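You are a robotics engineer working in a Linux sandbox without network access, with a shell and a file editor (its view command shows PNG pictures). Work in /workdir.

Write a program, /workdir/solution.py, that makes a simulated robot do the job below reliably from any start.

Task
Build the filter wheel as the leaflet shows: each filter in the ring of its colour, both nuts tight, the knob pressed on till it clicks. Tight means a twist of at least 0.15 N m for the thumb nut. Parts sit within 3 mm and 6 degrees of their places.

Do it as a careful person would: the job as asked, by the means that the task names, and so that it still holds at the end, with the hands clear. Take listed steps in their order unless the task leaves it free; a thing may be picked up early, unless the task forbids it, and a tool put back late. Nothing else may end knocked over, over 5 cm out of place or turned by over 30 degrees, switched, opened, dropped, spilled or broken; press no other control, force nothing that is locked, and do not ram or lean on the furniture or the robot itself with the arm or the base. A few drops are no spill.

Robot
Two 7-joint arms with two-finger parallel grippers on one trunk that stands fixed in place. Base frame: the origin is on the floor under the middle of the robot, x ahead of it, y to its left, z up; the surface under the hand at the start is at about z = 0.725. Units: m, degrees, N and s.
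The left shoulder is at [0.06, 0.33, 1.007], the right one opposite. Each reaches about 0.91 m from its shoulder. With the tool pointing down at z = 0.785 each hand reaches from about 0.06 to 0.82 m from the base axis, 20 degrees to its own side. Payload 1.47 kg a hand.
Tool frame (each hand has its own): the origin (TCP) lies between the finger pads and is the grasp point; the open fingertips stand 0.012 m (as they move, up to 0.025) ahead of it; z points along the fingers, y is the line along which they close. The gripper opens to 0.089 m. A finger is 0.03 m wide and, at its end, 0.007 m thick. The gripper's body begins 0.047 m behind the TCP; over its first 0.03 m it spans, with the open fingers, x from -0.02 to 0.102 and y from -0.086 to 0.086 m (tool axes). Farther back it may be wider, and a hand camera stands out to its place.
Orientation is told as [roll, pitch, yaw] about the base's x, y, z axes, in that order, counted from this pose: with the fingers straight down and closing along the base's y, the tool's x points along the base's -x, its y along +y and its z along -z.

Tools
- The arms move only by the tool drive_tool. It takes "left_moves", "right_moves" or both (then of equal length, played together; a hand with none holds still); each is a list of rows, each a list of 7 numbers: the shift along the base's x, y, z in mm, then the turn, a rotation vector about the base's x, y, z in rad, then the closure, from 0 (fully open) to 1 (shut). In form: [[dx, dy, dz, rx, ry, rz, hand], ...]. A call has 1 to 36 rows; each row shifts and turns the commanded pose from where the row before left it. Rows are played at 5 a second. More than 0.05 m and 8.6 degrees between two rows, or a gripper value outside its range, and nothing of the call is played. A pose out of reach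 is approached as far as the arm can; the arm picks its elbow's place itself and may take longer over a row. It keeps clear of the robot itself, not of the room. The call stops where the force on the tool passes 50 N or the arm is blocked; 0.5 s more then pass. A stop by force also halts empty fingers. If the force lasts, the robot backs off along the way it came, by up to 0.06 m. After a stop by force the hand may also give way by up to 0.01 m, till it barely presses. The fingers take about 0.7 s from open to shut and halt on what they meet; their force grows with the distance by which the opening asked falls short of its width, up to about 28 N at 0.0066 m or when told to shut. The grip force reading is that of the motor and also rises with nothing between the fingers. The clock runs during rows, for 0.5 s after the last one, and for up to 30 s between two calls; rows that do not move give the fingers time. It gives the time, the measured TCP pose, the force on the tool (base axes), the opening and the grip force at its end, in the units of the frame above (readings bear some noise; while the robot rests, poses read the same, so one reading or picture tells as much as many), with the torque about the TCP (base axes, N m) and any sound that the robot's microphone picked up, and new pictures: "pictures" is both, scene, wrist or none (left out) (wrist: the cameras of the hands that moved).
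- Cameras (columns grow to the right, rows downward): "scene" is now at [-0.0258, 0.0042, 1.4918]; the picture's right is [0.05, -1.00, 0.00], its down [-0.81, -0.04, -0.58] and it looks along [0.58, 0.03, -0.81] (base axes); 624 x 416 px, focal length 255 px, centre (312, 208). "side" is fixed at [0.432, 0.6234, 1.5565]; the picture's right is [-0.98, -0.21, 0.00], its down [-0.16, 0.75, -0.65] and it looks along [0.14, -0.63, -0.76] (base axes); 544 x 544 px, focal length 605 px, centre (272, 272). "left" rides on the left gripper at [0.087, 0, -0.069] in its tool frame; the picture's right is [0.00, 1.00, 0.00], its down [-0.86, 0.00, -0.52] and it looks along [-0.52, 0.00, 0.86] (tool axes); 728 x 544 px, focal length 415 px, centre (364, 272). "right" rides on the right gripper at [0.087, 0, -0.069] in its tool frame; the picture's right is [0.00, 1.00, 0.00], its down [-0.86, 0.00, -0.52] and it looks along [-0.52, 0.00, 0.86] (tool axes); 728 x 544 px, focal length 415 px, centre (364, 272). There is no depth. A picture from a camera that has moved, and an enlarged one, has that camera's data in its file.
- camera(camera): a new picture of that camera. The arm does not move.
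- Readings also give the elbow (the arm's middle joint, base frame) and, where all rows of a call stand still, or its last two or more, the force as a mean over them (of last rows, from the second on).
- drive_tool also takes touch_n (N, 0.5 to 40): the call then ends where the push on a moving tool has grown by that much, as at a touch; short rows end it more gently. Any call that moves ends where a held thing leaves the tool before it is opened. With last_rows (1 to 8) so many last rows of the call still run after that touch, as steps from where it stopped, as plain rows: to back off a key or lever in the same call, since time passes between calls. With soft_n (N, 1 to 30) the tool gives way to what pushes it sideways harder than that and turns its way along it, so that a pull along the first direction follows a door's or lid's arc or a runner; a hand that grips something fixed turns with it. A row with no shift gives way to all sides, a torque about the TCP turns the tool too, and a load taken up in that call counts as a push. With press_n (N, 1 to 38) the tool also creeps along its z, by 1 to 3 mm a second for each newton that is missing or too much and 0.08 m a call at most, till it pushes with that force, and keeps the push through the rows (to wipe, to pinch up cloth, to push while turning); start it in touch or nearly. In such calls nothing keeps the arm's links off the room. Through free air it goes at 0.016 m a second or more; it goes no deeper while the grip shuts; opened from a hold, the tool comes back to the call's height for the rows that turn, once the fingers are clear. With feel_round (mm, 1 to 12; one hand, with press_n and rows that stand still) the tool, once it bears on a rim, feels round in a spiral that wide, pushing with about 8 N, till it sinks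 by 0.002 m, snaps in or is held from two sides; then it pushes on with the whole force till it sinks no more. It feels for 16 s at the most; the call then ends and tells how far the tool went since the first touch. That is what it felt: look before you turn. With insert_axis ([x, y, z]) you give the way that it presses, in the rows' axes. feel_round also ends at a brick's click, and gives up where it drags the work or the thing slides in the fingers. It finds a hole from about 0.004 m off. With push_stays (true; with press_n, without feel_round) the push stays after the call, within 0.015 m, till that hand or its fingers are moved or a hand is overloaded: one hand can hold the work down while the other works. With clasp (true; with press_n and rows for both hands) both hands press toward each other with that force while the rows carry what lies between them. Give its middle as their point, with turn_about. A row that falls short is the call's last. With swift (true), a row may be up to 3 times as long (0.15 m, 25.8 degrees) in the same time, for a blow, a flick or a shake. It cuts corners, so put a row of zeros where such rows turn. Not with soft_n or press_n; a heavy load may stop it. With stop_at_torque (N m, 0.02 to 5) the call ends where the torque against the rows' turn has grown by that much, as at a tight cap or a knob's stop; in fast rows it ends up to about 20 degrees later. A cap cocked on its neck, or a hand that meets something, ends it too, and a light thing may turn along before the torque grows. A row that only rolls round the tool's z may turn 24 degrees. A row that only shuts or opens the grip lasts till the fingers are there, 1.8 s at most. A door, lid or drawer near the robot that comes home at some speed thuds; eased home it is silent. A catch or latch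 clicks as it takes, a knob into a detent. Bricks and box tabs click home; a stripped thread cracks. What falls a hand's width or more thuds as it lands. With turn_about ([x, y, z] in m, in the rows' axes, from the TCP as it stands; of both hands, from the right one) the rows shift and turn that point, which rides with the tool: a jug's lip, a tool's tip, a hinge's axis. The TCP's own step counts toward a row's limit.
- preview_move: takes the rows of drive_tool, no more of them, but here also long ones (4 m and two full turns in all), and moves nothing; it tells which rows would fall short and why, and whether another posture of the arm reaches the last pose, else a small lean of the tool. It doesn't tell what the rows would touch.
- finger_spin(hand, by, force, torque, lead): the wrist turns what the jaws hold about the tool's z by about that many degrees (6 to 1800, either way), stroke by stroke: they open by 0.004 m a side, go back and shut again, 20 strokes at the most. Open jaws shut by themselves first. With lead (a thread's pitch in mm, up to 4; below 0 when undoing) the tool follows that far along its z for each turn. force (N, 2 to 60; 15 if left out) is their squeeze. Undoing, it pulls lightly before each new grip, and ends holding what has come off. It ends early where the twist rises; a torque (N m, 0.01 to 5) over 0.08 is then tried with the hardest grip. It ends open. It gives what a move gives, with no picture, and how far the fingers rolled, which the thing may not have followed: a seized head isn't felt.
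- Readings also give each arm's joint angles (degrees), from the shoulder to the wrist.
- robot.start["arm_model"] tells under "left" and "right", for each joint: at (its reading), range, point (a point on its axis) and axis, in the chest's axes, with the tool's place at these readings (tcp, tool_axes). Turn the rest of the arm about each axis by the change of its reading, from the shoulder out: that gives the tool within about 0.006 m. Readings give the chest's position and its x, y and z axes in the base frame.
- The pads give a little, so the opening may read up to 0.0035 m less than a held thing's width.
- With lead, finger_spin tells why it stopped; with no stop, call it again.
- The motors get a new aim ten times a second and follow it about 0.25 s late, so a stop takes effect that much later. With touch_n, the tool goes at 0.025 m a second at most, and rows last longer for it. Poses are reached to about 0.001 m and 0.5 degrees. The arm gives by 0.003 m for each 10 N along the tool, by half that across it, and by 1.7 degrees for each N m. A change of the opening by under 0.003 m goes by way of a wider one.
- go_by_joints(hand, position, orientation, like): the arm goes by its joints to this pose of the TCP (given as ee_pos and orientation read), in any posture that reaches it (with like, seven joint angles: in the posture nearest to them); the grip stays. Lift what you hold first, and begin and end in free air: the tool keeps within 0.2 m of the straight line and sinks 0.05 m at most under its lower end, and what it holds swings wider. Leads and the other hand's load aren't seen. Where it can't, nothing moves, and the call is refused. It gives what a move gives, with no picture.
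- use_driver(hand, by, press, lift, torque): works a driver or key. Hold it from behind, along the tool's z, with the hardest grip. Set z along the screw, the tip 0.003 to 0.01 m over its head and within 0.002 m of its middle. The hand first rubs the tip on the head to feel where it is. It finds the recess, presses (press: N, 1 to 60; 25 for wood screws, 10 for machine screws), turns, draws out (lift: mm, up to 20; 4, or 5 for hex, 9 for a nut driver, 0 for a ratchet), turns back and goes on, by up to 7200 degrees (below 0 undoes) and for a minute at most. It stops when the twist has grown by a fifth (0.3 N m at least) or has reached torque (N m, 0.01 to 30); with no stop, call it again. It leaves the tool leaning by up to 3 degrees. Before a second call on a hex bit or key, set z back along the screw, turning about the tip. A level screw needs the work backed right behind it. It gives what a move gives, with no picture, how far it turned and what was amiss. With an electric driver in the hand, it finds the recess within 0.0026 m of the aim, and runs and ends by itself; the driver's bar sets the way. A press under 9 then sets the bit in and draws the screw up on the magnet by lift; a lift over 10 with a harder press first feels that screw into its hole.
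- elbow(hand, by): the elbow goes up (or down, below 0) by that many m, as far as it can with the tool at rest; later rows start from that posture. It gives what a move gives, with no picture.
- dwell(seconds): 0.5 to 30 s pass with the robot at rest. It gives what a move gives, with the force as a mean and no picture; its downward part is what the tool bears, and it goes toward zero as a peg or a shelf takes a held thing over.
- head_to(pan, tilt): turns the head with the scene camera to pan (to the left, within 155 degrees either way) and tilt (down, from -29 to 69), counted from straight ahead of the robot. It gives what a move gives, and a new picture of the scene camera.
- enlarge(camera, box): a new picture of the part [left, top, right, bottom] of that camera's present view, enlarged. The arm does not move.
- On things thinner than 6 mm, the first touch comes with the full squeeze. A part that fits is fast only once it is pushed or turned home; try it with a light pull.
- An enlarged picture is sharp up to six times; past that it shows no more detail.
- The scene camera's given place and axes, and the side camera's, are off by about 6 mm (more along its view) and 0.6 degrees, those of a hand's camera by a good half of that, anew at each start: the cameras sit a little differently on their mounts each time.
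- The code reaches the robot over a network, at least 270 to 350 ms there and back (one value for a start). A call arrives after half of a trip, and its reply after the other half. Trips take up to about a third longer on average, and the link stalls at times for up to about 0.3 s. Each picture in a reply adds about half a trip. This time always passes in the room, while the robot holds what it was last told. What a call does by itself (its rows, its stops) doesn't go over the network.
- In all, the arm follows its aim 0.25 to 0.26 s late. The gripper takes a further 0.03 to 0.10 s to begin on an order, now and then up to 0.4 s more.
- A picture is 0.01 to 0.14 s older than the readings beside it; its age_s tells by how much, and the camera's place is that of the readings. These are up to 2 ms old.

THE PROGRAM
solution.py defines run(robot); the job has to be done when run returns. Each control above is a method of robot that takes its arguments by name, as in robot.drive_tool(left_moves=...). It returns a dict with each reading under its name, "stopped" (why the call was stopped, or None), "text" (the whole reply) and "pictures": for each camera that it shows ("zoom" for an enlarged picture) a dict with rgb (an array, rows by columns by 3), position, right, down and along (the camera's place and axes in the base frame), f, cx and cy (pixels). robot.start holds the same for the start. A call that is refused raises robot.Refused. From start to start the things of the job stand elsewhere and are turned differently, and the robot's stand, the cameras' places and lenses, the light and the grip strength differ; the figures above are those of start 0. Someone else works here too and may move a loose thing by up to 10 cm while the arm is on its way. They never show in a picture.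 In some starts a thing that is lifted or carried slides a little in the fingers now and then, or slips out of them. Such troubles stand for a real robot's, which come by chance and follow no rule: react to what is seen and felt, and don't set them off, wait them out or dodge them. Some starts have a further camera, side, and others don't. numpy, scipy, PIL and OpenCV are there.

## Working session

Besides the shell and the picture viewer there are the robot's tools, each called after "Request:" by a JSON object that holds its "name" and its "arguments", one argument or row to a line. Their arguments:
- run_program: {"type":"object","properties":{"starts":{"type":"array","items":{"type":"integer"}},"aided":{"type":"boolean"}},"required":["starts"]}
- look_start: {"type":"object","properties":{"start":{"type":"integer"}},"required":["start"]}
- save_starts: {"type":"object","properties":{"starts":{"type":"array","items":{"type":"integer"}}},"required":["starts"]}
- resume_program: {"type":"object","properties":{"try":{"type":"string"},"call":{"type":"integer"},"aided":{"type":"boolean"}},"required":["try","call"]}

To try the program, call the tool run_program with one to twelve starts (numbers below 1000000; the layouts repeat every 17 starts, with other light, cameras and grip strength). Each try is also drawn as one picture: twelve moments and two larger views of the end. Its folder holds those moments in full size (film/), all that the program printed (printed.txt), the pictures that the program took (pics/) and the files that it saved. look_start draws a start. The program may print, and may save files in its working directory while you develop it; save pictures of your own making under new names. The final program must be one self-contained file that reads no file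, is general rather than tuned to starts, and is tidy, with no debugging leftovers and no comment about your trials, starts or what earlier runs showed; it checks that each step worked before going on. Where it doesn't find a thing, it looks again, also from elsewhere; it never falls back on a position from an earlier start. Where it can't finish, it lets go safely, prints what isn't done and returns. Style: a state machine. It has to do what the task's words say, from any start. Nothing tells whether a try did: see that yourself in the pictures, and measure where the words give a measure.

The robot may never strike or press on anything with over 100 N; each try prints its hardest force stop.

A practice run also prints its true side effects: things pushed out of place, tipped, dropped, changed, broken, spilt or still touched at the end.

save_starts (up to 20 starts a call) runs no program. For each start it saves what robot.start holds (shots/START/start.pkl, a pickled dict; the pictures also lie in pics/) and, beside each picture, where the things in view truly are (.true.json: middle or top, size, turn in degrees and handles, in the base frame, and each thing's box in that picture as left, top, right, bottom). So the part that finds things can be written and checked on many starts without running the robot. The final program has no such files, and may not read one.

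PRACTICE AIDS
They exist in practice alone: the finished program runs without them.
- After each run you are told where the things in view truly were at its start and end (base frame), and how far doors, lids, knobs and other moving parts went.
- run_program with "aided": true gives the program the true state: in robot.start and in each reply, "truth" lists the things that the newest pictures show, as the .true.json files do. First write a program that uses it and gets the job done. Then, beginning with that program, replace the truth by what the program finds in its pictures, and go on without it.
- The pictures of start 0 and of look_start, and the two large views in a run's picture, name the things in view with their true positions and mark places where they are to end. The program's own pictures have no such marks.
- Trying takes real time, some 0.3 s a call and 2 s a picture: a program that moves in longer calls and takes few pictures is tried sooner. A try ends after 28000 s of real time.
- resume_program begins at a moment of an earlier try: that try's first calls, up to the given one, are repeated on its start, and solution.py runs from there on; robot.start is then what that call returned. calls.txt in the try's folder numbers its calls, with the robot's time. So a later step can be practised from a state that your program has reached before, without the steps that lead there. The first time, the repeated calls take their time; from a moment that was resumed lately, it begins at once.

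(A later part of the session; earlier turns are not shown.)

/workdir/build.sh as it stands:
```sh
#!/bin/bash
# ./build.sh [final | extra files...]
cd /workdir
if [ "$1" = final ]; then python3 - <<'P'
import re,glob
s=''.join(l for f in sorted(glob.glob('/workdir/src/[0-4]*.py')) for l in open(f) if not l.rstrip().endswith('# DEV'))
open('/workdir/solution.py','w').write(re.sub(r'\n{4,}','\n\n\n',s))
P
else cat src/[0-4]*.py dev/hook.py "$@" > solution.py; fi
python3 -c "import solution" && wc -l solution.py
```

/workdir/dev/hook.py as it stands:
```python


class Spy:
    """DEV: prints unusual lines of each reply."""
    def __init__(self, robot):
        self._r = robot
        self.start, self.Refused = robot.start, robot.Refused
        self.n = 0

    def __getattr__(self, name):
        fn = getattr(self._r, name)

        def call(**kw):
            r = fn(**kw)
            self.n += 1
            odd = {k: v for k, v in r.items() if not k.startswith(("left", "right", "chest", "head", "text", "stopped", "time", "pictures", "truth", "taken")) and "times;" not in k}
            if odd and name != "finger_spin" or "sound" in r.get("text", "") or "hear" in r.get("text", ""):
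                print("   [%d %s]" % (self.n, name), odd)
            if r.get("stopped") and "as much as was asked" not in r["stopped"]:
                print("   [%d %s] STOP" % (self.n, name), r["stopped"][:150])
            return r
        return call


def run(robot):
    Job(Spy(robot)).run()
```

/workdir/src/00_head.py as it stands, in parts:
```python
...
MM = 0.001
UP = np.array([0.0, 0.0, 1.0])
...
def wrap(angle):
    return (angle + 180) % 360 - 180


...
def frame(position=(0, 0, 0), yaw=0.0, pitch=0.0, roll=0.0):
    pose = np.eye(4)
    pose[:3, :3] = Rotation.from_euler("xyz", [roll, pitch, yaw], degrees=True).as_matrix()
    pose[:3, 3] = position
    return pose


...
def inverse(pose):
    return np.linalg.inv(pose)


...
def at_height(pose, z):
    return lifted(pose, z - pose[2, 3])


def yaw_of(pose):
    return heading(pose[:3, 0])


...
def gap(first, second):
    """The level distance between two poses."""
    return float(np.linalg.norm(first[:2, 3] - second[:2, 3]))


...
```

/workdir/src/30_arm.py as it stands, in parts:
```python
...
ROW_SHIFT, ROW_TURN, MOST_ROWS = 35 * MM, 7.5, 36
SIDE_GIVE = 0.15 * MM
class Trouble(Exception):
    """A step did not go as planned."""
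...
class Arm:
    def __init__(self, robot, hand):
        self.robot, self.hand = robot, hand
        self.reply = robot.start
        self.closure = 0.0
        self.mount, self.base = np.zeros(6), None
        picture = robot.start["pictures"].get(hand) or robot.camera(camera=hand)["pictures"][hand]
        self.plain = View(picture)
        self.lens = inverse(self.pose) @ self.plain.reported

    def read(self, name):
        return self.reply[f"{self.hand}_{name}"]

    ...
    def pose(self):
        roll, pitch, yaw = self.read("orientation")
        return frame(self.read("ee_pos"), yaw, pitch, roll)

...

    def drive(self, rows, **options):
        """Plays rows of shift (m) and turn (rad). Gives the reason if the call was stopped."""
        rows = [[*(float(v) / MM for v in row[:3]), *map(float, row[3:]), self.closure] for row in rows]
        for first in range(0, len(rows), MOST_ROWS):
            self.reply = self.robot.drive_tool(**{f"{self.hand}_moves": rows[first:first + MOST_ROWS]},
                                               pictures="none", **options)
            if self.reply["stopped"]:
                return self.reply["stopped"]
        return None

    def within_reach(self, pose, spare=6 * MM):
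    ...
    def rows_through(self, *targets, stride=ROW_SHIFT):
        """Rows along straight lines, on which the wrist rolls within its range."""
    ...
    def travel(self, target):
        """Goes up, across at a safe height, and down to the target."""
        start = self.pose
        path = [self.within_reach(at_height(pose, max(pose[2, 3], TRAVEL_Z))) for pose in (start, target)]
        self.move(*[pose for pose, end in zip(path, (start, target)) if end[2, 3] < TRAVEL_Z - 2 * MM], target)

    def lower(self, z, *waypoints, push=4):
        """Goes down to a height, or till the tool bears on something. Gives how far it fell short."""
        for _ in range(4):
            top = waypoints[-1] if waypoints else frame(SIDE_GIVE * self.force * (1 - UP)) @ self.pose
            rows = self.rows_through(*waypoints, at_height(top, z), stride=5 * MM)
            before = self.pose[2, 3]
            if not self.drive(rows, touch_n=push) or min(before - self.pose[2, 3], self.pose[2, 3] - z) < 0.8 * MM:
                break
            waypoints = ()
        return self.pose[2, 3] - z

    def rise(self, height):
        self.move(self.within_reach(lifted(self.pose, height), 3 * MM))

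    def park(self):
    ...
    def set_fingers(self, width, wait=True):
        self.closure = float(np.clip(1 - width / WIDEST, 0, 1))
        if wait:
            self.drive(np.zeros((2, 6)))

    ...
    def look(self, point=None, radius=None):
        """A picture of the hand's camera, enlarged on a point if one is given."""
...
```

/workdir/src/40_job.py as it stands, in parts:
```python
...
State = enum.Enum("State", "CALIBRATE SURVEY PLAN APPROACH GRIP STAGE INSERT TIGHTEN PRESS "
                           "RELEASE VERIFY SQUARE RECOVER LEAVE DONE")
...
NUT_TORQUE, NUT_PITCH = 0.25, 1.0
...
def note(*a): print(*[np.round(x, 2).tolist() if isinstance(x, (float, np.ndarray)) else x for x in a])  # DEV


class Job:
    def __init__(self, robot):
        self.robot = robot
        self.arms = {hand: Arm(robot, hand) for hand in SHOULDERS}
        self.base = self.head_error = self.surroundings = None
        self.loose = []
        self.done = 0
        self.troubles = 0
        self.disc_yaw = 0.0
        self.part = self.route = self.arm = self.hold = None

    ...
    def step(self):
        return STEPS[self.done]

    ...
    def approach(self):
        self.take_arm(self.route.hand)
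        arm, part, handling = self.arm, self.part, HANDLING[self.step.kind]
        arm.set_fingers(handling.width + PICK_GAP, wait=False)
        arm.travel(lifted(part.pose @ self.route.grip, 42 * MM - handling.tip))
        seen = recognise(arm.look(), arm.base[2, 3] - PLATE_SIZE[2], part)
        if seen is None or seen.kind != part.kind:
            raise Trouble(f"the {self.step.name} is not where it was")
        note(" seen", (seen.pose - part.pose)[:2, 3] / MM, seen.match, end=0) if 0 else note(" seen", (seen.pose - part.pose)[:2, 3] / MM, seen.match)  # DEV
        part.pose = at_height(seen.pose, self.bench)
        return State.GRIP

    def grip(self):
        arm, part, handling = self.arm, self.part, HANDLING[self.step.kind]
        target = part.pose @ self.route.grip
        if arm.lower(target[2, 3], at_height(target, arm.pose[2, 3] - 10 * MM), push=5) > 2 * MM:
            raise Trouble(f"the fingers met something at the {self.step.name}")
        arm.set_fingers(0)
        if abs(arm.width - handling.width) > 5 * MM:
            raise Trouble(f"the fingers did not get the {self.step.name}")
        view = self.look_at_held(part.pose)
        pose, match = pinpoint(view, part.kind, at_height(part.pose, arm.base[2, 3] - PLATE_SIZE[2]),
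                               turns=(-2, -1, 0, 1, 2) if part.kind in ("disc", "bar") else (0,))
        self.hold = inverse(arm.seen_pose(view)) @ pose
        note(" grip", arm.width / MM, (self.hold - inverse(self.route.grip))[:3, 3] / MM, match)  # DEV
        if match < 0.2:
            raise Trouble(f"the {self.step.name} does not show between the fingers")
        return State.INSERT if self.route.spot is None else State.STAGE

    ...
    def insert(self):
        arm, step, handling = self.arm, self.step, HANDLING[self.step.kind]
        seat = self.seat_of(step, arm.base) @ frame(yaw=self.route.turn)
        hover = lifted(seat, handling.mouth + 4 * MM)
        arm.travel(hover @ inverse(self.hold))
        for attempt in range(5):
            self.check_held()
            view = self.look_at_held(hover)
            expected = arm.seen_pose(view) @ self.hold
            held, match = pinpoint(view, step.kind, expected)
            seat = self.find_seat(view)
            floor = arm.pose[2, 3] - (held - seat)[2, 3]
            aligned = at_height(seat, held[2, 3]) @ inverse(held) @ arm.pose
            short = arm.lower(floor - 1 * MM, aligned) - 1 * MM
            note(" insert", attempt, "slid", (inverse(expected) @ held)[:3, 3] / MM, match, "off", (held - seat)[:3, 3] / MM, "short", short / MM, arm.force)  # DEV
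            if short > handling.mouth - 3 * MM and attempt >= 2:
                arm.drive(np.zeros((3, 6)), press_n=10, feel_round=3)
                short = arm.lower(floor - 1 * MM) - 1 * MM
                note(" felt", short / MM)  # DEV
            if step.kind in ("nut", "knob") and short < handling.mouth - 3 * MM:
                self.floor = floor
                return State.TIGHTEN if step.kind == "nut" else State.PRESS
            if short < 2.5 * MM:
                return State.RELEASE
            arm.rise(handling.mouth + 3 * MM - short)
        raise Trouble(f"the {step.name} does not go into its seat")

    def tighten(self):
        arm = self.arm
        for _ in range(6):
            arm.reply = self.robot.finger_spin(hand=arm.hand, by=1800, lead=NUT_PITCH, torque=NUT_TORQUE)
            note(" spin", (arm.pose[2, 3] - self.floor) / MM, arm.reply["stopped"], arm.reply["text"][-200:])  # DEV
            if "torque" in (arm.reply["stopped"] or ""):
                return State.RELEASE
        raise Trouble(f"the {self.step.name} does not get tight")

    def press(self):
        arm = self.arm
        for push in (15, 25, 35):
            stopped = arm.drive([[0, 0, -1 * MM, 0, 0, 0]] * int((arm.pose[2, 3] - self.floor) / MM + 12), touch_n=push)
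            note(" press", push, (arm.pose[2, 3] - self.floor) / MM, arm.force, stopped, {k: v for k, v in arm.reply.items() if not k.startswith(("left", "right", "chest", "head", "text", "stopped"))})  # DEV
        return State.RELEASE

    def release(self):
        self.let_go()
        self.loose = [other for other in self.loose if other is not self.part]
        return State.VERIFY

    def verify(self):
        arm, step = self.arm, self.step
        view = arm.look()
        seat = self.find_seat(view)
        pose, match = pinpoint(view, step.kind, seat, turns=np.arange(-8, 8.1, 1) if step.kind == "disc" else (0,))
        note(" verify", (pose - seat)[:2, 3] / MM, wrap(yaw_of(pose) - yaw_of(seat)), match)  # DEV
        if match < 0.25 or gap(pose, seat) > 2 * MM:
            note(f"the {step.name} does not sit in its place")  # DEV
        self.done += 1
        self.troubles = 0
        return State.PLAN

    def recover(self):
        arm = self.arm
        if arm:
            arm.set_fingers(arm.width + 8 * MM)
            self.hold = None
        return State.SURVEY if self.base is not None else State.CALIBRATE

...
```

```bash
cd /workdir; python3 - <<'P'
import re
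s=open('src/30_arm.py').read()
s=s.replace('''        self.closure = 0.0
        self.mount, self.base''','''        self.closure = 0.0
        self.heard = ""
        self.mount, self.base''')
s=s.replace('''    def drive(self, rows, **options):
        """Plays rows of shift (m) and turn (rad). Gives the reason if the call was stopped."""
        rows = [[*(float(v) / MM for v in row[:3]), *map(float, row[3:]), self.closure] for row in rows]
        for first in range(0, len(rows), MOST_ROWS):
            self.reply = self.robot.drive_tool(**{f"{self.hand}_moves": rows[first:first + MOST_ROWS]},
                                               pictures="none", **options)
            if self.reply["stopped"]:
                return self.reply["stopped"]
        return None
''','''    def take_in(self, reply):
        self.reply = reply
        self.heard += str(reply.get("heard", ""))
        return reply["stopped"] or ""

    def drive(self, rows, **options):
        """Plays rows of shift (m) and turn (rad). Gives the reason if the call was stopped."""
        rows = [[*(float(v) / MM for v in row[:3]), *map(float, row[3:]), self.closure] for row in rows]
        for first in range(0, len(rows), MOST_ROWS):
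            moves = {f"{self.hand}_moves": rows[first:first + MOST_ROWS]}
            stopped = self.take_in(self.robot.drive_tool(**moves, pictures="none", **options))
            if stopped:
                return stopped
        return ""
''')
a=s.index('    def lower(self'); b=s.index('    def rise(self')
s=s[:a]+'''    def lower(self, z, *waypoints, push=4):
        """Goes down to a height, or till the tool bears on something. Gives how far it fell short."""
        for _ in range(4):
            top = waypoints[-1] if waypoints else frame(SIDE_GIVE * self.force * (1 - UP)) @ self.pose
            before = self.pose[2, 3]
            stopped = self.drive(self.rows_through(*waypoints, at_height(top, z), stride=5 * MM), touch_n=push)
            if stopped and "force" not in stopped:
                raise Trouble(f"the {self.hand} arm was stopped: {stopped}")
            if min(before - self.pose[2, 3], self.pose[2, 3] - z - 0.4 * MM) < 0.8 * MM:
                break
            waypoints = ()
        return self.pose[2, 3] - z

'''+s[b:]
open('src/30_arm.py','w').write(s)

s=open('src/40_job.py').read()
s=s.replace("self.part = self.route = self.arm = self.hold = None","self.part = self.route = self.arm = self.hold = self.floor = None")
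s=s.replace('''        note(" seen", (seen.pose - part.pose)[:2, 3] / MM, seen.match, end=0) if 0 else note(" seen",''','''        note(" seen",''')
s=s.replace("push=5) > 2 * MM:","push=5) > 2.5 * MM:")
s=s.replace('''        arm.travel(hover @ inverse(self.hold))
''','''        arm.travel(hover @ inverse(self.hold))
        arm.heard = ""
''')
a=s.index('    def tighten(self'); b=s.index('    def release(self')
s=s[:a]+'''    def tighten(self):
        arm = self.arm
        for _ in range(6):
            stopped = arm.take_in(self.robot.finger_spin(hand=arm.hand, by=1800, lead=NUT_PITCH, torque=NUT_TORQUE))
            note(" spin", (arm.pose[2, 3] - self.floor) / MM, arm.reply.get("fingers rolled"), stopped[:40])  # DEV
            if "torque" in stopped:
                return State.RELEASE
        raise Trouble(f"the {self.step.name} does not get tight")

    def press(self):
        arm = self.arm
        for push in (8, 15, 25):
            note(" press", push, (arm.pose[2, 3] - self.floor) / MM, arm.force, arm.heard)  # DEV
            if "snap" in arm.heard or "click" in arm.heard:
                return State.RELEASE
            arm.lower(self.floor - 10 * MM, push=push)
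        note(" NO CLICK", arm.heard)  # DEV
        return State.RELEASE

'''+s[b:]
s=s.replace('''        if match < 0.25 or gap(pose, seat) > 2 * MM:
            note(''','''        if step.kind == "disc":
            self.disc_yaw = wrap(yaw_of(pose) - yaw_of(arm.base))
        if match < 0.25 or gap(pose, seat) > 2 * MM:
            note(''')
s=s.replace('''        if arm:
            arm.set_fingers(arm.width + 8 * MM)''','''        if arm:
            note("RECOVER at", arm.pose[:3, 3], arm.width / MM, arm.force, arm.reply["time"])  # DEV
            arm.look()  # DEV
            arm.set_fingers(arm.width + 8 * MM)''')
open('src/40_job.py','w').write(s)
P
./build.sh
```

```text
1348 solution.py
```

Request:
{"name": "run_program", "arguments": {
  "starts": [1,2,3,4,5,6]
}}

```text
start 1: the program ran to its end; ended at 768 s after 251 calls; force stops 0; side effects: none; picture: runs/018_start1/film.png
truly, at the start (base frame, m): spacer bush middle [0.655, 0.08, 0.731], turned -97.0 degrees; filter disc middle [0.501, 0.214, 0.738], turned -84.0 degrees; purple filter middle [0.675, -0.219, 0.734], turned 56.0 degrees; blue filter middle [0.546, -0.275, 0.734], turned 45.0 degrees; teal filter middle [0.635, -0.316, 0.734], turned 34.0 degrees; green filter middle [0.449, -0.068, 0.734], turned 156.0 degrees; yellow filter middle [0.714, -0.041, 0.734], turned -176.0 degrees; orange filter middle [0.631, -0.268, 0.734], turned 69.0 degrees; red filter middle [0.474, -0.383, 0.734], turned 96.0 degrees; white filter middle [0.68, -0.163, 0.734], turned 92.0 degrees; bridge bar middle [0.72, 0.186, 0.73], turned -81.0 degrees; thumb nut middle [0.51, 0.11, 0.733], turned -146.0 degrees; thumb nut middle [0.703, 0.038, 0.733], turned 85.0 degrees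; wheel knob middle [0.701, -0.105, 0.735], turned 166.0 degrees; clamp washer middle [0.505, -0.475, 0.729], turned -90.0 degrees
truly, at the end (base frame, m): spacer bush middle [0.585, -0.03, 0.743], turned -77.0 degrees; filter disc middle [0.585, -0.03, 0.762], turned -90.0 degrees; purple filter middle [0.554, -0.062, 0.759], turned -8.0 degrees; blue filter middle [0.586, -0.075, 0.759], turned 129.0 degrees; teal filter middle [0.617, -0.061, 0.759], turned 140.0 degrees; green filter middle [0.63, -0.03, 0.759], turned 130.0 degrees; yellow filter middle [0.617, 0.002, 0.759], turned 84.0 degrees; orange filter middle [0.585, 0.015, 0.759], turned 160.0 degrees; red filter middle [0.553, 0.002, 0.759], turned 176.0 degrees; white filter middle [0.541, -0.03, 0.759], turned -18.0 degrees; bridge bar middle [0.586, -0.03, 0.784], turned -90.0 degrees; thumb nut middle [0.585, 0.046, 0.797], turned -151.0 degrees; thumb nut middle [0.585, -0.106, 0.797], turned 73.0 degrees; wheel knob middle [0.585, -0.03, 0.799], turned -161.0 degrees; clamp washer middle [0.505, -0.475, 0.729], turned -90.0 degrees; rotor middle [0.54, -0.59, 0.738], turned -70.0 degrees
 0.0] 0.55894744 off [-0.17, 0.89, 11.59] short -0.11 [-0.5, -0.4, 2.0]
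  disc [0.45, -0.05] 2.91 0.67911077 0.5
 verify [0.29, 0.03] -0.0 0.63831556
== red filter right 1.1 tilt 0.0  277.5
 seen [-1.57, 2.54] 0.74584574
 grip 24.3 [-1.9, 0.77, -0.17] 0.6343677
  disc [-0.12, 0.19] 2.35 0.10287468 0.32
 insert 0 slid [0.02, 0.1, 0.0] 0.64934325 off [-0.83, 0.29, 11.6] short 0.1 [-0.6, 0.4, 0.7]
  disc [0.4, -0.25] 0.91 0.51051426 0.57
 verify [-0.45, -0.44] -0.0 0.5382736
== yellow filter right 1.62 tilt 3.0  299.6
 seen [-0.15, 0.77] 0.7433548
 grip 24.2 [0.8, 0.71, 0.39] 0.61521935
  disc [0.47, -0.2] 0.79 0.1057024 0.41
 insert 0 slid [-0.34, -0.49, 0.0] 0.6056342 off [-0.2, 0.94, 10.49] short -0.11 [0.1, 1.0, 1.3]
  disc [0.81, 0.24] -0.05 0.46400303 0.47
 verify [0.02, 0.48] -0.0 0.6828524
== bridge bar left 0.26 tilt 0.0  152.3
 seen [0.65, -0.4] 0.7967447
 grip 31.7 [-0.57, -0.29, -0.58] 0.6614719
 insert 0 slid [0.09, 0.03, 0.0] 0.6171721 off [1.18, -0.94, 27.03] short 0.53 [-3.2, 1.5, 1.3]
 verify [1.1, -0.51] -0.11 0.50035375
== left thumb nut left 0.11 tilt 0.0  350.4
 seen [-1.63, -0.53] 0.710552
 grip 26.0 [0.11, -0.02, -0.88] 0.6650043
 insert 0 slid [0.3, -0.24, 0.0] 0.62179434 off [-0.1, -2.3, 15.63] short 6.23 [0.4, -0.4, 0.4]
 spin 3.43 1080.0 
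 spin 2.13 900.0 
   [199 finger_spin] STOP the twist at the wrist rose to the torque asked for
 spin 1.03 230.0 the twist at the wrist rose to the torqu
 verify [-0.11, 0.22] -0.0 0.7144711
== right thumb nut left 0.51 tilt 0.0  524.9
approach: the left arm does not get to its pose
RECOVER at [0.69, 0.04, 0.84] 39.1 [-0.4, -0.4, -0.4] 529.9
survey: missing [] least 0.516617
== right thumb nut left 0.51 tilt 0.0  540.4
 seen [0.44, -0.5] 0.7531738
 grip 24.9 [-1.64, -0.31, 1.45] 0.7354003
 insert 0 slid [-0.32, 0.38, -0.0] 0.53583425 off [-2.33, -0.62, 15.87] short 5.37 [-0.6, 0.1, 0.4]
 spin 1.47 1070.0 
 spin -0.53 900.0 
   [230 finger_spin] STOP the twist at the wrist rose to the torque asked for
 spin -0.23 209.0 the twist at the wrist rose to the torqu
 verify [0.16, -0.01] 0.0 0.7457997
== knob right 0.29 tilt 0.0  326.9
 seen [1.96, 0.84] 0.65012777
 grip 31.3 [1.54, 0.73, -0.8] 0.4589052
 insert 0 slid [-0.03, -0.0, -0.0] 0.34575886 off [-1.8, -1.08, 16.76] short 9.86 [0.1, 0.4, -0.2]
 press 8 9.86 [0.1, 0.4, -0.2] 
 press 15 9.76 [-0.3, -0.4, -0.3] 
   [246 drive_tool] {'heard': 'snap'}
 press 25 -1.64 [-0.3, -3.5, 1.4] snap
 verify [0.12, -0.47] -0.0 0.5137827
The filter wheel is built.

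start 2: the program ran to its end; ended at 454 s after 246 calls; force stops 0; side effects: none; picture: runs/018_start2/film.png
truly, at the start (base frame, m): spacer bush middle [0.454, -0.013, 0.731], turned 2.0 degrees; filter disc middle [0.524, 0.204, 0.738], turned 18.0 degrees; purple filter middle [0.689, -0.168, 0.734], turned -88.0 degrees; blue filter middle [0.611, -0.283, 0.734], turned 43.0 degrees; teal filter middle [0.698, -0.329, 0.734], turned -4.0 degrees; green filter middle [0.368, -0.27, 0.734], turned 16.0 degrees; yellow filter middle [0.433, -0.24, 0.734], turned 95.0 degrees; orange filter middle [0.519, -0.343, 0.734], turned 73.0 degrees; red filter middle [0.493, -0.218, 0.734], turned 163.0 degrees; white filter middle [0.579, -0.356, 0.734], turned -23.0 degrees; bridge bar middle [0.665, 0.177, 0.73], turned -97.0 degrees; thumb nut middle [0.415, -0.096, 0.733], turned -28.0 degrees; thumb nut middle [0.336, -0.047, 0.733], turned 94.0 degrees; wheel knob middle [0.703, -0.053, 0.735], turned -172.0 degrees; clamp washer middle [0.505, -0.475, 0.729], turned -90.0 degrees
truly, at the end (base frame, m): spacer bush middle [0.585, -0.03, 0.743], turned -56.0 degrees; filter disc middle [0.585, -0.03, 0.762], turned -91.0 degrees; purple filter middle [0.552, -0.061, 0.759], turned -159.0 degrees; blue filter middle [0.584, -0.074, 0.759], turned 123.0 degrees; teal filter middle [0.616, -0.062, 0.759], turned 44.0 degrees; green filter middle [0.63, -0.031, 0.759], turned 105.0 degrees; yellow filter middle [0.618, 0.002, 0.766], turned 137.0 degrees; orange filter middle [0.586, 0.015, 0.759], turned 163.0 degrees; red filter middle [0.554, 0.002, 0.759], turned -171.0 degrees; white filter middle [0.54, -0.029, 0.759],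 turned -79.0 degrees; bridge bar middle [0.665, 0.177, 0.73], turned -97.0 degrees; thumb nut middle [0.415, -0.096, 0.733], turned -28.0 degrees; thumb nut middle [0.336, -0.047, 0.733], turned 94.0 degrees; wheel knob middle [0.703, -0.053, 0.735], turned -172.0 degrees; clamp washer middle [0.505, -0.475, 0.729], turned -90.0 degrees; rotor middle [0.54, -0.59, 0.738], turned -70.0 degrees
.2, 2.41] 0.75080824
 grip 23.6 [-2.73, 0.54, 0.73] 0.62115586
  disc [0.37, 0.07] -0.07 0.10255337 0.49
 insert 0 slid [-0.1, -0.03, -0.0] 0.59772277 off [-1.93, 2.66, 11.72] short -0.88 [-0.1, -0.2, 0.2]
  disc [0.13, -0.56] -1.47 0.5184472 0.59
 verify [0.13, -0.79] 0.0 0.54091436
== yellow filter right 1.13 tilt 0.0  304.3
 seen [-2.05, 2.81] 0.73992854
 grip 23.6 [-1.04, 0.55, -0.65] 0.64316833
   [173 drive_tool] {'heard': 'thud'}
   [173 drive_tool] STOP stopped in row 11 (right hand): the held thing left the tool; the commanded pose is now the measured one
insert: the right arm was stopped: stopped in row 11 (right hand): the held thing left the tool; the commanded pose is now the measured one
RECOVER at [0.54, -0.09, 0.87] 0.1 [-0.8, 1.7, -0.6] 318.4
survey: missing [] least 0.5119494
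== yellow filter left 1.13 tilt 0.0  205.6
 seen [0.98, -0.1] 0.60754335
 grip 19.7 [6.74, 0.04, -1.0] 0.4013955
  disc [0.38, -0.42] -1.49 0.07998739 0.41
 insert 0 slid [0.26, -1.2, 0.0] 0.3790621 off [1.35, 0.51, 9.86] short 6.76 [0.1, -0.6, 1.4]
  disc [-0.35, -0.36] -1.59 0.083464965 0.4
 insert 1 slid [0.42, -1.1, -0.0] 0.3945707 off [-0.01, 0.16, 9.76] short 6.16 [0.1, 0.9, 1.1]
  disc [-0.21, -0.37] -1.55 0.08096579 0.36
 insert 2 slid [0.78, -1.08, 0.01] 0.3676331 off [0.47, 0.45, 9.92] short 6.62 [0.7, -0.6, 0.3]
   [201 drive_tool] {'the left tool went since the first touch': [-0.0052, -0.0072, 0.0005]}
 felt 7.02
  disc [-0.2, -0.06] -4.74 0.08488843 0.39
 insert 3 slid [0.58, -1.32, -0.02] 0.39269036 off [-6.63, -5.87, 9.85] short 6.95 [-0.3, -1.1, 0.2]
   [207 drive_tool] {'the left tool went since the first touch': [0.0021, -0.0003, -0.0004]}
 felt 6.45
  disc [-0.38, -0.18] -3.58 0.07461023 0.43
 insert 4 slid [0.53, -1.21, -0.0] 0.39203256 off [2.26, -1.4, 10.02] short 6.92 [0.3, 0.3, 0.8]
   [213 drive_tool] {'the left tool went since the first touch': [-0.0017, 0.0018, -0.0006]}
 felt 6.42
insert: the yellow filter does not go into its seat
RECOVER at [0.62, -0.0, 0.79] 19.7 [0.2, -0.9, -0.7] 418.5
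survey: missing [('filter', 'yellow')] least 0.5066684
plan: the yellow filter is not in sight
survey: missing [('filter', 'yellow')] least 0.51443505
plan: the yellow filter is not in sight
survey: missing [('filter', 'yellow')] least 0.51239264
plan: the yellow filter is not in sight
survey: missing [('filter', 'yellow')] least 0.5111652
plan: the yellow filter is not in sight
Not done: yellow filter, bridge bar, left thumb nut, right thumb nut, knob.

start 3: the program ran to its end; ended at 845 s after 273 calls; force stops 0; side effects: none; picture: runs/018_start3/film.png
truly, at the start (base frame, m): spacer bush middle [0.717, 0.12, 0.731], turned -116.0 degrees; filter disc middle [0.496, 0.386, 0.738], turned 83.0 degrees; purple filter middle [0.701, -0.131, 0.734], turned -75.0 degrees; blue filter middle [0.467, -0.076, 0.734], turned 20.0 degrees; teal filter middle [0.56, -0.083, 0.734], turned 134.0 degrees; green filter middle [0.379, -0.14, 0.734], turned 110.0 degrees; yellow filter middle [0.417, 0.131, 0.734], turned -166.0 degrees; orange filter middle [0.71, 0.19, 0.734], turned 54.0 degrees; red filter middle [0.464, -0.123, 0.734], turned 117.0 degrees; white filter middle [0.632, -0.076, 0.734], turned 168.0 degrees; bridge bar middle [0.696, 0.389, 0.73], turned -78.0 degrees; thumb nut middle [0.385, 0.198, 0.733], turned -20.0 degrees; thumb nut middle [0.418, -0.069, 0.733], turned 134.0 degrees; wheel knob middle [0.635, -0.192, 0.735], turned -52.0 degrees; clamp washer middle [0.505, -0.325, 0.729], turned -90.0 degrees; rotor thumb nut middle [0.58, -0.32, 0.733], turned 90.0 degrees
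truly, at the end (base frame, m): spacer bush middle [0.585, 0.12, 0.743], turned -26.0 degrees; filter disc middle [0.585, 0.12, 0.762], turned -92.0 degrees; purple filter middle [0.553, 0.089, 0.759], turned -87.0 degrees; blue filter middle [0.584, 0.075, 0.759], turned -17.0 degrees; teal filter middle [0.616, 0.088, 0.759], turned -152.0 degrees; green filter middle [0.629, 0.119, 0.759], turned 168.0 degrees; yellow filter middle [0.618, 0.151, 0.759], turned -176.0 degrees; orange filter middle [0.586, 0.165, 0.759], turned 16.0 degrees; red filter middle [0.555, 0.152, 0.759], turned -149.0 degrees; white filter middle [0.54, 0.121, 0.759], turned -108.0 degrees; bridge bar middle [0.585, 0.121, 0.784], turned -90.0 degrees; thumb nut middle [0.585, 0.044, 0.797], turned -40.0 degrees; thumb nut middle [0.585, 0.196, 0.797], turned 136.0 degrees; wheel knob middle [0.585, 0.12, 0.799], turned 17.0 degrees; rotor middle [0.54, -0.44, 0.738], turned -70.0 degrees; clamp washer middle [0.505, -0.325, 0.729], turned -90.0 degrees
6 [-0.08, 0.15, -0.6] 0.64786017
  disc [0.29, 0.07] 0.73 0.08463335 0.38
 insert 0 slid [-0.39, 0.41, 0.0] 0.64527655 off [-0.2, -1.28, 10.7] short -0.6 [0.1, 1.4, 1.6]
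  disc [0.64, -0.06] 0.25 0.5021695 0.52
 verify [0.38, -0.77] -0.0 0.61666214
== yellow filter left 1.09 tilt 0.0  352.8
 seen [-1.12, -0.28] 0.7216233
 grip 24.2 [-0.45, 0.1, 0.09] 0.6460557
  disc [0.05, 0.17] 0.25 0.10059261 0.33
 insert 0 slid [-0.79, 0.37, -0.0] 0.593702 off [-0.89, 1.05, 9.6] short 0.1 [-0.7, 0.0, 2.5]
  disc [-0.02, -0.01] -1.7 0.48893982 0.49
 verify [-0.09, 0.1] 0.0 0.6832679
== bridge bar left 0.16 tilt 0.0  375.9
 seen [0.44, 0.46] 0.7574799
 grip 32.3 [0.2, 0.22, -0.26] 0.6942915
 insert 0 slid [-0.14, -0.05, -0.0] 0.6383808 off [0.53, -2.73, 26.83] short 0.23 [1.5, -0.1, 0.4]
 verify [-0.53, 0.59] 0.1 0.53647566
== left thumb nut left 0.11 tilt 0.0  400.4
 seen [-0.59, -0.38] 0.69119275
 grip 25.3 [-1.05, 0.23, -0.43] 0.6798979
 insert 0 slid [0.29, -0.42, 0.0] 0.60932976 off [1.5, -0.83, 16.26] short 5.86 [-1.3, 1.6, 0.4]
 spin 3.36 1050.0 
 spin 1.96 940.0 
   [223 finger_spin] STOP the twist at the wrist rose to the torque asked for
 spin 1.86 218.0 the twist at the wrist rose to the torqu
 verify [-0.24, 0.44] 0.0 0.69095933
== right thumb nut right 0.12 tilt 0.0  331.7
 seen [-0.91, 0.46] 0.7018239
 grip 25.6 [-0.08, -0.03, 0.03] 0.6374204
   [234 drive_tool] STOP stopped in row 7 (right hand): the held thing left the tool; the commanded pose is now the measured one
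insert: the right arm was stopped: stopped in row 7 (right hand): the held thing left the tool; the commanded pose is now the measured one
RECOVER at [0.43, 0.17, 0.87] 0.1 [2.8, -1.9, -0.1] 609.1
survey: missing [] least 0.5413638
== right thumb nut right 0.11 tilt 0.0  616.4
 seen [-1.09, 0.2] 0.71121603
 grip 26.2 [0.23, -0.01, 1.18] 0.64319336
 insert 0 slid [0.05, 0.16, -0.0] 0.7162186 off [1.13, 0.67, 15.52] short 6.42 [0.4, -0.7, 0.4]
 spin 3.82 1090.0 
 spin 1.82 900.0 
   [256 finger_spin] STOP the twist at the wrist rose to the torque asked for
 spin 1.72 281.0 the twist at the wrist rose to the torqu
 verify [-0.06, 0.38] 0.0 0.79139185
== knob right 0.22 tilt 0.0  815.1
 seen [-0.27, -0.55] 0.73502415
 grip 30.8 [-1.37, -0.01, -0.86] 0.65769005
   [268 drive_tool] {'heard': 'snap'}
 insert 0 slid [-0.11, -0.05, 0.0] 0.33926517 off [-1.45, -0.8, 17.48] short -0.22 [-3.1, -3.4, 0.5]
 press 8 -0.22 [-3.1, -3.4, 0.5] snap
 verify [0.01, -0.6] 0.0 0.54724073
The filter wheel is built.

start 4: the program ran to its end; ended at 816 s after 250 calls; force stops 0; side effects: none; picture: runs/018_start4/film.png
truly, at the start (base frame, m): spacer bush middle [0.736, 0.089, 0.731], turned 149.0 degrees; filter disc middle [0.583, 0.434, 0.738], turned -4.0 degrees; purple filter middle [0.546, 0.023, 0.734], turned -167.0 degrees; blue filter middle [0.645, -0.08, 0.734], turned 139.0 degrees; teal filter middle [0.398, 0.153, 0.734], turned 126.0 degrees; green filter middle [0.533, -0.027, 0.734], turned -7.0 degrees; yellow filter middle [0.697, 0.167, 0.734], turned 82.0 degrees; orange filter middle [0.666, -0.019, 0.734], turned 134.0 degrees; red filter middle [0.561, -0.158, 0.734], turned 21.0 degrees; white filter middle [0.372, -0.05, 0.734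], turned 38.0 degrees; bridge bar middle [0.719, 0.396, 0.73], turned -112.0 degrees; thumb nut middle [0.414, 0.346, 0.733], turned 129.0 degrees; thumb nut middle [0.705, 0.037, 0.733], turned 65.0 degrees; wheel knob middle [0.681, -0.223, 0.735], turned -69.0 degrees; clamp washer middle [0.505, -0.275, 0.729], turned -90.0 degrees; rotor thumb nut middle [0.58, -0.27, 0.733], turned 90.0 degrees
truly, at the end (base frame, m): spacer bush middle [0.585, 0.171, 0.743], turned -101.0 degrees; filter disc middle [0.585, 0.17, 0.762], turned -93.0 degrees; purple filter middle [0.552, 0.14, 0.759], turned 171.0 degrees; blue filter middle [0.583, 0.126, 0.759], turned -174.0 degrees; teal filter middle [0.615, 0.137, 0.759], turned -160.0 degrees; green filter middle [0.63, 0.168, 0.759], turned 66.0 degrees; yellow filter middle [0.619, 0.2, 0.759], turned 91.0 degrees; orange filter middle [0.587, 0.214, 0.759], turned 82.0 degrees; red filter middle [0.555, 0.203, 0.759], turned 119.0 degrees; white filter middle [0.541, 0.172, 0.759], turned 31.0 degrees; bridge bar middle [0.585, 0.171, 0.784], turned 90.0 degrees; thumb nut middle [0.585, 0.246, 0.797], turned -111.0 degrees; thumb nut middle [0.585, 0.094, 0.797], turned 60.0 degrees; wheel knob middle [0.585, 0.17, 0.799], turned -144.0 degrees; rotor middle [0.54, -0.39, 0.738], turned -70.0 degrees; centrifuge base middle [0.58, -0.59, 0.802], turned -90.0 degrees
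.33, 3.22] 0.683522
 grip 24.0 [-0.0, -0.54, -0.83] 0.5435145
  disc [0.22, -0.71] 0.76 0.16616313 0.65
 insert 0 slid [0.11, -0.06, -0.0] 0.5740134 off [-0.26, 0.1, 11.77] short -1.53 [-0.5, -0.5, 1.2]
  disc [0.12, -0.56] 0.45 0.6943252 0.71
 verify [0.33, -0.04] -0.0 0.6605406
== red filter left 1.32 tilt 0.0  317.3
 seen [-0.61, 4.02] 0.7706253
 grip 23.6 [-0.93, -0.51, 0.82] 0.65382576
  disc [0.26, -0.19] 0.4 0.107984185 0.51
 insert 0 slid [-0.03, -0.1, -0.0] 0.6274102 off [-1.04, -0.05, 11.96] short -1.34 [0.0, 0.3, 0.9]
  disc [0.71, -0.1] 0.06 0.5197039 0.59
 verify [0.3, -0.63] 0.0 0.60202754
== yellow filter left 1.18 tilt 0.0  338.7
 seen [-2.07, 0.47] 0.7583299
 grip 24.0 [-0.58, -0.54, -0.17] 0.70123196
  disc [-0.17, -0.13] -1.19 0.13060541 0.36
 insert 0 slid [-0.35, 0.47, -0.0] 0.5825256 off [-1.97, 1.86, 10.82] short -0.18 [-0.1, 0.8, 1.5]
  disc [0.36, -0.43] -2.54 0.49697015 0.6
 verify [-0.12, -0.16] -0.0 0.7312183
== bridge bar left 0.29 tilt 0.0  360.3
 seen [-0.97, -1.24] 0.7567133
 grip 32.0 [-2.05, -0.55, 0.13] 0.7057555
 insert 0 slid [0.17, 0.01, 0.0] 0.62964904 off [0.24, 1.79, 28.35] short 0.45 [-0.5, 0.9, 0.4]
 verify [-0.29, 0.09] 0.25 0.53993684
== left thumb nut left 0.13 tilt 0.0  387.4
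 seen [1.66, -0.64] 0.77277535
 grip 26.0 [-0.6, -0.59, -0.19] 0.64549905
 insert 0 slid [-0.59, -0.08, 0.0] 0.6253215 off [-2.47, -0.16, 16.36] short 6.36 [-1.0, 1.2, 0.0]
 spin 4.56 1090.0 
 spin 2.26 1070.0 
   [207 finger_spin] STOP the twist at the wrist rose to the torque asked for
 spin 1.96 215.0 the twist at the wrist rose to the torqu
 verify [0.37, 0.14] -0.0 0.7879077
== right thumb nut left 0.49 tilt 0.0  584.3
 seen [-1.47, 2.06] 0.74333644
 grip 25.8 [-1.43, -0.49, -0.25] 0.76835847
 insert 0 slid [0.12, -0.2, 0.0] 0.61038935 off [0.7, 0.88, 15.72] short 6.12 [0.4, 0.3, 0.8]
 spin 3.82 1080.0 
 spin 0.82 1080.0 
   [222 finger_spin] STOP the twist at the wrist rose to the torque asked for
 spin 0.92 11.0 the twist at the wrist rose to the torqu
 verify [-0.17, -0.05] -0.0 0.7663691
== knob right 3.13 tilt 0.0 staged 207.2
 seen [0.94, 3.84] 0.5827087
 grip 31.4 [0.85, 0.2, -0.51] 0.43601137
== knob left 0.1 tilt 0.0  762.9
 seen [0.28, 0.64] 0.6783238
 grip 31.5 [-1.95, -0.53, 0.14] 0.620775
   [246 drive_tool] {'heard': 'snap'}
 insert 0 slid [-0.07, 0.01, 0.0] 0.5025749 off [-0.6, -1.41, 17.72] short 0.12 [0.5, -1.0, -1.8]
 press 8 0.12 [0.5, -1.0, -1.8] snap
 verify [-0.11, -0.31] 0.0 0.652586
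The filter wheel is built.

start 5: the program ran to its end; ended at 192 s after 106 calls; force stops 0; side effects: none; picture: runs/018_start5/film.png
truly, at the start (base frame, m): spacer bush middle [0.577, 0.095, 0.731], turned 132.0 degrees; filter disc middle [0.601, 0.211, 0.738], turned -70.0 degrees; purple filter middle [0.725, -0.399, 0.734], turned 107.0 degrees; blue filter middle [0.383, -0.334, 0.734], turned -6.0 degrees; teal filter middle [0.63, -0.353, 0.734], turned -90.0 degrees; green filter middle [0.719, -0.166, 0.734], turned 1.0 degrees; yellow filter middle [0.547, -0.31, 0.734], turned -52.0 degrees; orange filter middle [0.795, 0.166, 0.734], turned 162.0 degrees; red filter middle [0.64, -0.296, 0.734], turned 61.0 degrees; white filter middle [0.808, -0.295, 0.734], turned 69.0 degrees; bridge bar middle [0.735, 0.17, 0.73], turned -90.0 degrees; thumb nut middle [0.456, 0.19, 0.733], turned -117.0 degrees; thumb nut middle [0.5, 0.031, 0.733], turned -161.0 degrees; wheel knob middle [0.523, -0.141, 0.735], turned 48.0 degrees
truly, at the end (base frame, m): spacer bush middle [0.636, -0.03, 0.743], turned 85.0 degrees; filter disc middle [0.566, -0.001, 0.75], turned -99.0 degrees; purple filter middle [0.725, -0.399, 0.734], turned 107.0 degrees; blue filter middle [0.383, -0.334, 0.734], turned -6.0 degrees; teal filter middle [0.63, -0.353, 0.734], turned -90.0 degrees; green filter middle [0.719, -0.166, 0.734], turned 1.0 degrees; yellow filter middle [0.547, -0.31, 0.734], turned -52.0 degrees; orange filter middle [0.795, 0.166, 0.734], turned 162.0 degrees; red filter middle [0.64, -0.296, 0.734], turned 61.0 degrees; white filter middle [0.808, -0.295, 0.734], turned 69.0 degrees; bridge bar middle [0.735,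 0.17, 0.73], turned -90.0 degrees; thumb nut middle [0.456, 0.19, 0.733], turned -117.0 degrees; thumb nut middle [0.5, 0.032, 0.733], turned -161.0 degrees; wheel knob middle [0.523, -0.141, 0.735], turned 48.0 degrees; clamp washer middle [0.555, -0.475, 0.729], turned -90.0 degrees
left [-0.71, -0.64, -6.16] [-0.37, 0.11, -0.14] [634.93, -29.94, 737.25] 0.01 0.74
right [3.44, 1.5, 5.19] [-0.45, 0.58, -0.08] [635.9, -29.29, 737.05] 0.07 0.7
survey: missing [] least 0.5833528
== spacer bush right 0.41 tilt 0.0  77.2
 seen [2.18, -0.72] 0.8425871
 grip 24.2 [1.5, 0.24, 0.38] 0.6008028
 insert 0 slid [-0.0, 0.03, -0.0] 0.6262152 off [0.46, 2.27, 68.08] short 0.28 [-2.0, 0.3, 3.6]
 verify [0.64, -0.16] -0.0 0.580669
== filter disc left 0.08 tilt 0.0  47.3
 seen [1.56, -3.09] 0.68977666
 grip 27.5 [-0.1, -0.59, -0.85] 0.628049
insert: the left arm does not get to its pose
RECOVER at [0.63, -0.01, 0.87] 27.5 [0.7, -0.3, -1.1] 140.4
survey: missing [('disc', 'black'), ('filter', 'blue')] least 0.5840075
plan: the filter disc is not in sight
survey: missing [('disc', 'black'), ('filter', 'blue')] least 0.5838605
plan: the filter disc is not in sight
survey: missing [('disc', 'black'), ('filter', 'blue')] least 0.58282113
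plan: the filter disc is not in sight
survey: missing [('disc', 'black'), ('filter', 'blue')] least 0.58465266
plan: the filter disc is not in sight
survey: missing [('disc', 'black'), ('filter', 'blue')] least 0.58501697
plan: the filter disc is not in sight
Not done: filter disc, blue filter, green filter, teal filter, purple filter, orange filter, white filter, red filter, yellow filter, bridge bar, left thumb nut, right thumb nut, knob.

start 6: the program ran to its end; ended at 542 s after 285 calls; force stops 0; side effects: none; picture: runs/018_start6/film.png
truly, at the start (base frame, m): spacer bush middle [0.535, -0.057, 0.731], turned -62.0 degrees; filter disc middle [0.605, 0.274, 0.738], turned -62.0 degrees; purple filter middle [0.461, -0.033, 0.734], turned 65.0 degrees; blue filter middle [0.47, 0.018, 0.734], turned -58.0 degrees; teal filter middle [0.712, -0.172, 0.734], turned -145.0 degrees; green filter middle [0.584, -0.219, 0.734], turned 156.0 degrees; yellow filter middle [0.567, 0.15, 0.734], turned 60.0 degrees; orange filter middle [0.779, -0.11, 0.734], turned -114.0 degrees; red filter middle [0.708, -0.122, 0.734], turned -2.0 degrees; white filter middle [0.48, -0.112, 0.734], turned 97.0 degrees; bridge bar middle [0.769, 0.236, 0.73], turned -103.0 degrees; thumb nut middle [0.766, 0.03, 0.733], turned -124.0 degrees; thumb nut middle [0.502, 0.13, 0.733], turned -176.0 degrees; wheel knob middle [0.759, -0.027, 0.735], turned 9.0 degrees; clamp washer middle [0.555, -0.425, 0.729], turned -90.0 degrees; rotor thumb nut middle [0.63, -0.42, 0.733], turned 90.0 degrees
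truly, at the end (base frame, m): spacer bush middle [0.635, 0.02, 0.743], turned -113.0 degrees; filter disc middle [0.635, 0.02, 0.762], turned -92.0 degrees; purple filter middle [0.602, -0.01, 0.759], turned 11.0 degrees; blue filter middle [0.632, -0.025, 0.759], turned -35.0 degrees; teal filter middle [0.665, -0.013, 0.759], turned -169.0 degrees; green filter middle [0.68, 0.018, 0.759], turned 162.0 degrees; yellow filter middle [0.659, 0.047, 0.766], turned -160.0 degrees; orange filter middle [0.637, 0.065, 0.759], turned -154.0 degrees; red filter middle [0.605, 0.053, 0.759], turned -11.0 degrees; white filter middle [0.59, 0.022, 0.759], turned 20.0 degrees; bridge bar middle [0.769, 0.236, 0.73], turned -103.0 degrees; thumb nut middle [0.766, 0.03, 0.733], turned -124.0 degrees; thumb nut middle [0.502, 0.13, 0.733], turned -176.0 degrees; wheel knob middle [0.759, -0.027, 0.735], turned 9.0 degrees; clamp washer middle [0.555, -0.425, 0.729], turned -90.0 degrees
353.1
 seen [-2.1, -3.68] 0.70127636
 grip 23.7 [-3.91, -0.56, -2.19] 0.67197275
  disc [-0.29, -0.24] 1.43 0.09828533 0.53
 insert 0 slid [0.07, -0.0, -0.0] 0.6257007 off [-0.59, -0.99, 11.06] short 0.16 [-0.6, 0.9, 1.9]
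  disc [0.47, -0.24] -1.84 0.52222663 0.61
 verify [0.27, -0.66] 0.0 0.54675055
== yellow filter left 1.13 tilt 0.0  320.4
 seen [-1.58, 1.71] 0.74606043
 grip 23.9 [-0.99, 0.54, 0.96] 0.6605999
   [211 drive_tool] {'heard': 'thud'}
   [211 drive_tool] STOP stopped in row 11 (left hand): the held thing left the tool; the commanded pose is now the measured one
insert: the left arm was stopped: stopped in row 11 (left hand): the held thing left the tool; the commanded pose is now the measured one
RECOVER at [0.66, 0.06, 0.87] 0.3 [-1.1, -1.0, -1.5] 400.9
survey: missing [] least 0.49161613
== yellow filter left 1.16 tilt 0.0  408.6
 seen [1.42, -0.95] 0.62609553
 grip 20.0 [0.2, 1.61, -1.28] 0.43233818
  disc [0.4, -0.07] -1.93 0.12413757 0.49
 insert 0 slid [0.1, 2.62, 0.0] 0.30448064 off [-0.2, 4.65, 11.05] short 6.65 [0.5, -0.1, 0.5]
  disc [-0.36, 0.48] -3.18 0.10169036 0.35
 insert 1 slid [0.8, -3.49, -0.01] 0.3185014 off [3.51, -3.8, 9.27] short 5.97 [-0.3, 0.1, 1.5]
  disc [-0.09, 0.02] -2.09 0.12122166 0.56
 insert 2 slid [0.1, 2.64, 0.0] 0.30842763 off [-2.36, 4.87, 10.46] short 6.46 [-1.3, 0.0, 0.0]
   [240 drive_tool] {'the left tool went since the first touch': [0.0018, 0.0012, -0.0004]}
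 felt 5.86
  disc [-0.26, 0.38] -2.17 0.093305096 0.37
 insert 3 slid [1.77, 0.25, 0.01] 0.33255616 off [2.8, -1.61, 8.36] short 5.56 [0.0, -0.3, 1.5]
   [246 drive_tool] {'the left tool went since the first touch': [-0.0074, -0.0052, 0.0004]}
 felt 6.26
  disc [-0.44, -0.06] 1.15 0.1257557 0.52
 insert 4 slid [-0.31, 1.81, -0.0] 0.325755 off [-9.4, -5.56, 9.5] short 6.2 [0.5, -0.4, 2.0]
   [252 drive_tool] {'the left tool went since the first touch': [-0.0066, -0.0066, 0.0004]}
 felt 6.7
insert: the yellow filter does not go into its seat
RECOVER at [0.66, 0.05, 0.79] 20.0 [-0.3, 0.0, 0.3] 500.6
survey: missing [('filter', 'yellow')] least 0.4958995
plan: the yellow filter is not in sight
survey: missing [('filter', 'yellow')] least 0.4942655
plan: the yellow filter is not in sight
survey: missing [('filter', 'yellow')] least 0.5029211
plan: the yellow filter is not in sight
survey: missing [('filter', 'yellow')] least 0.49189824
plan: the yellow filter is not in sight
Not done: yellow filter, bridge bar, left thumb nut, right thumb nut, knob.
```

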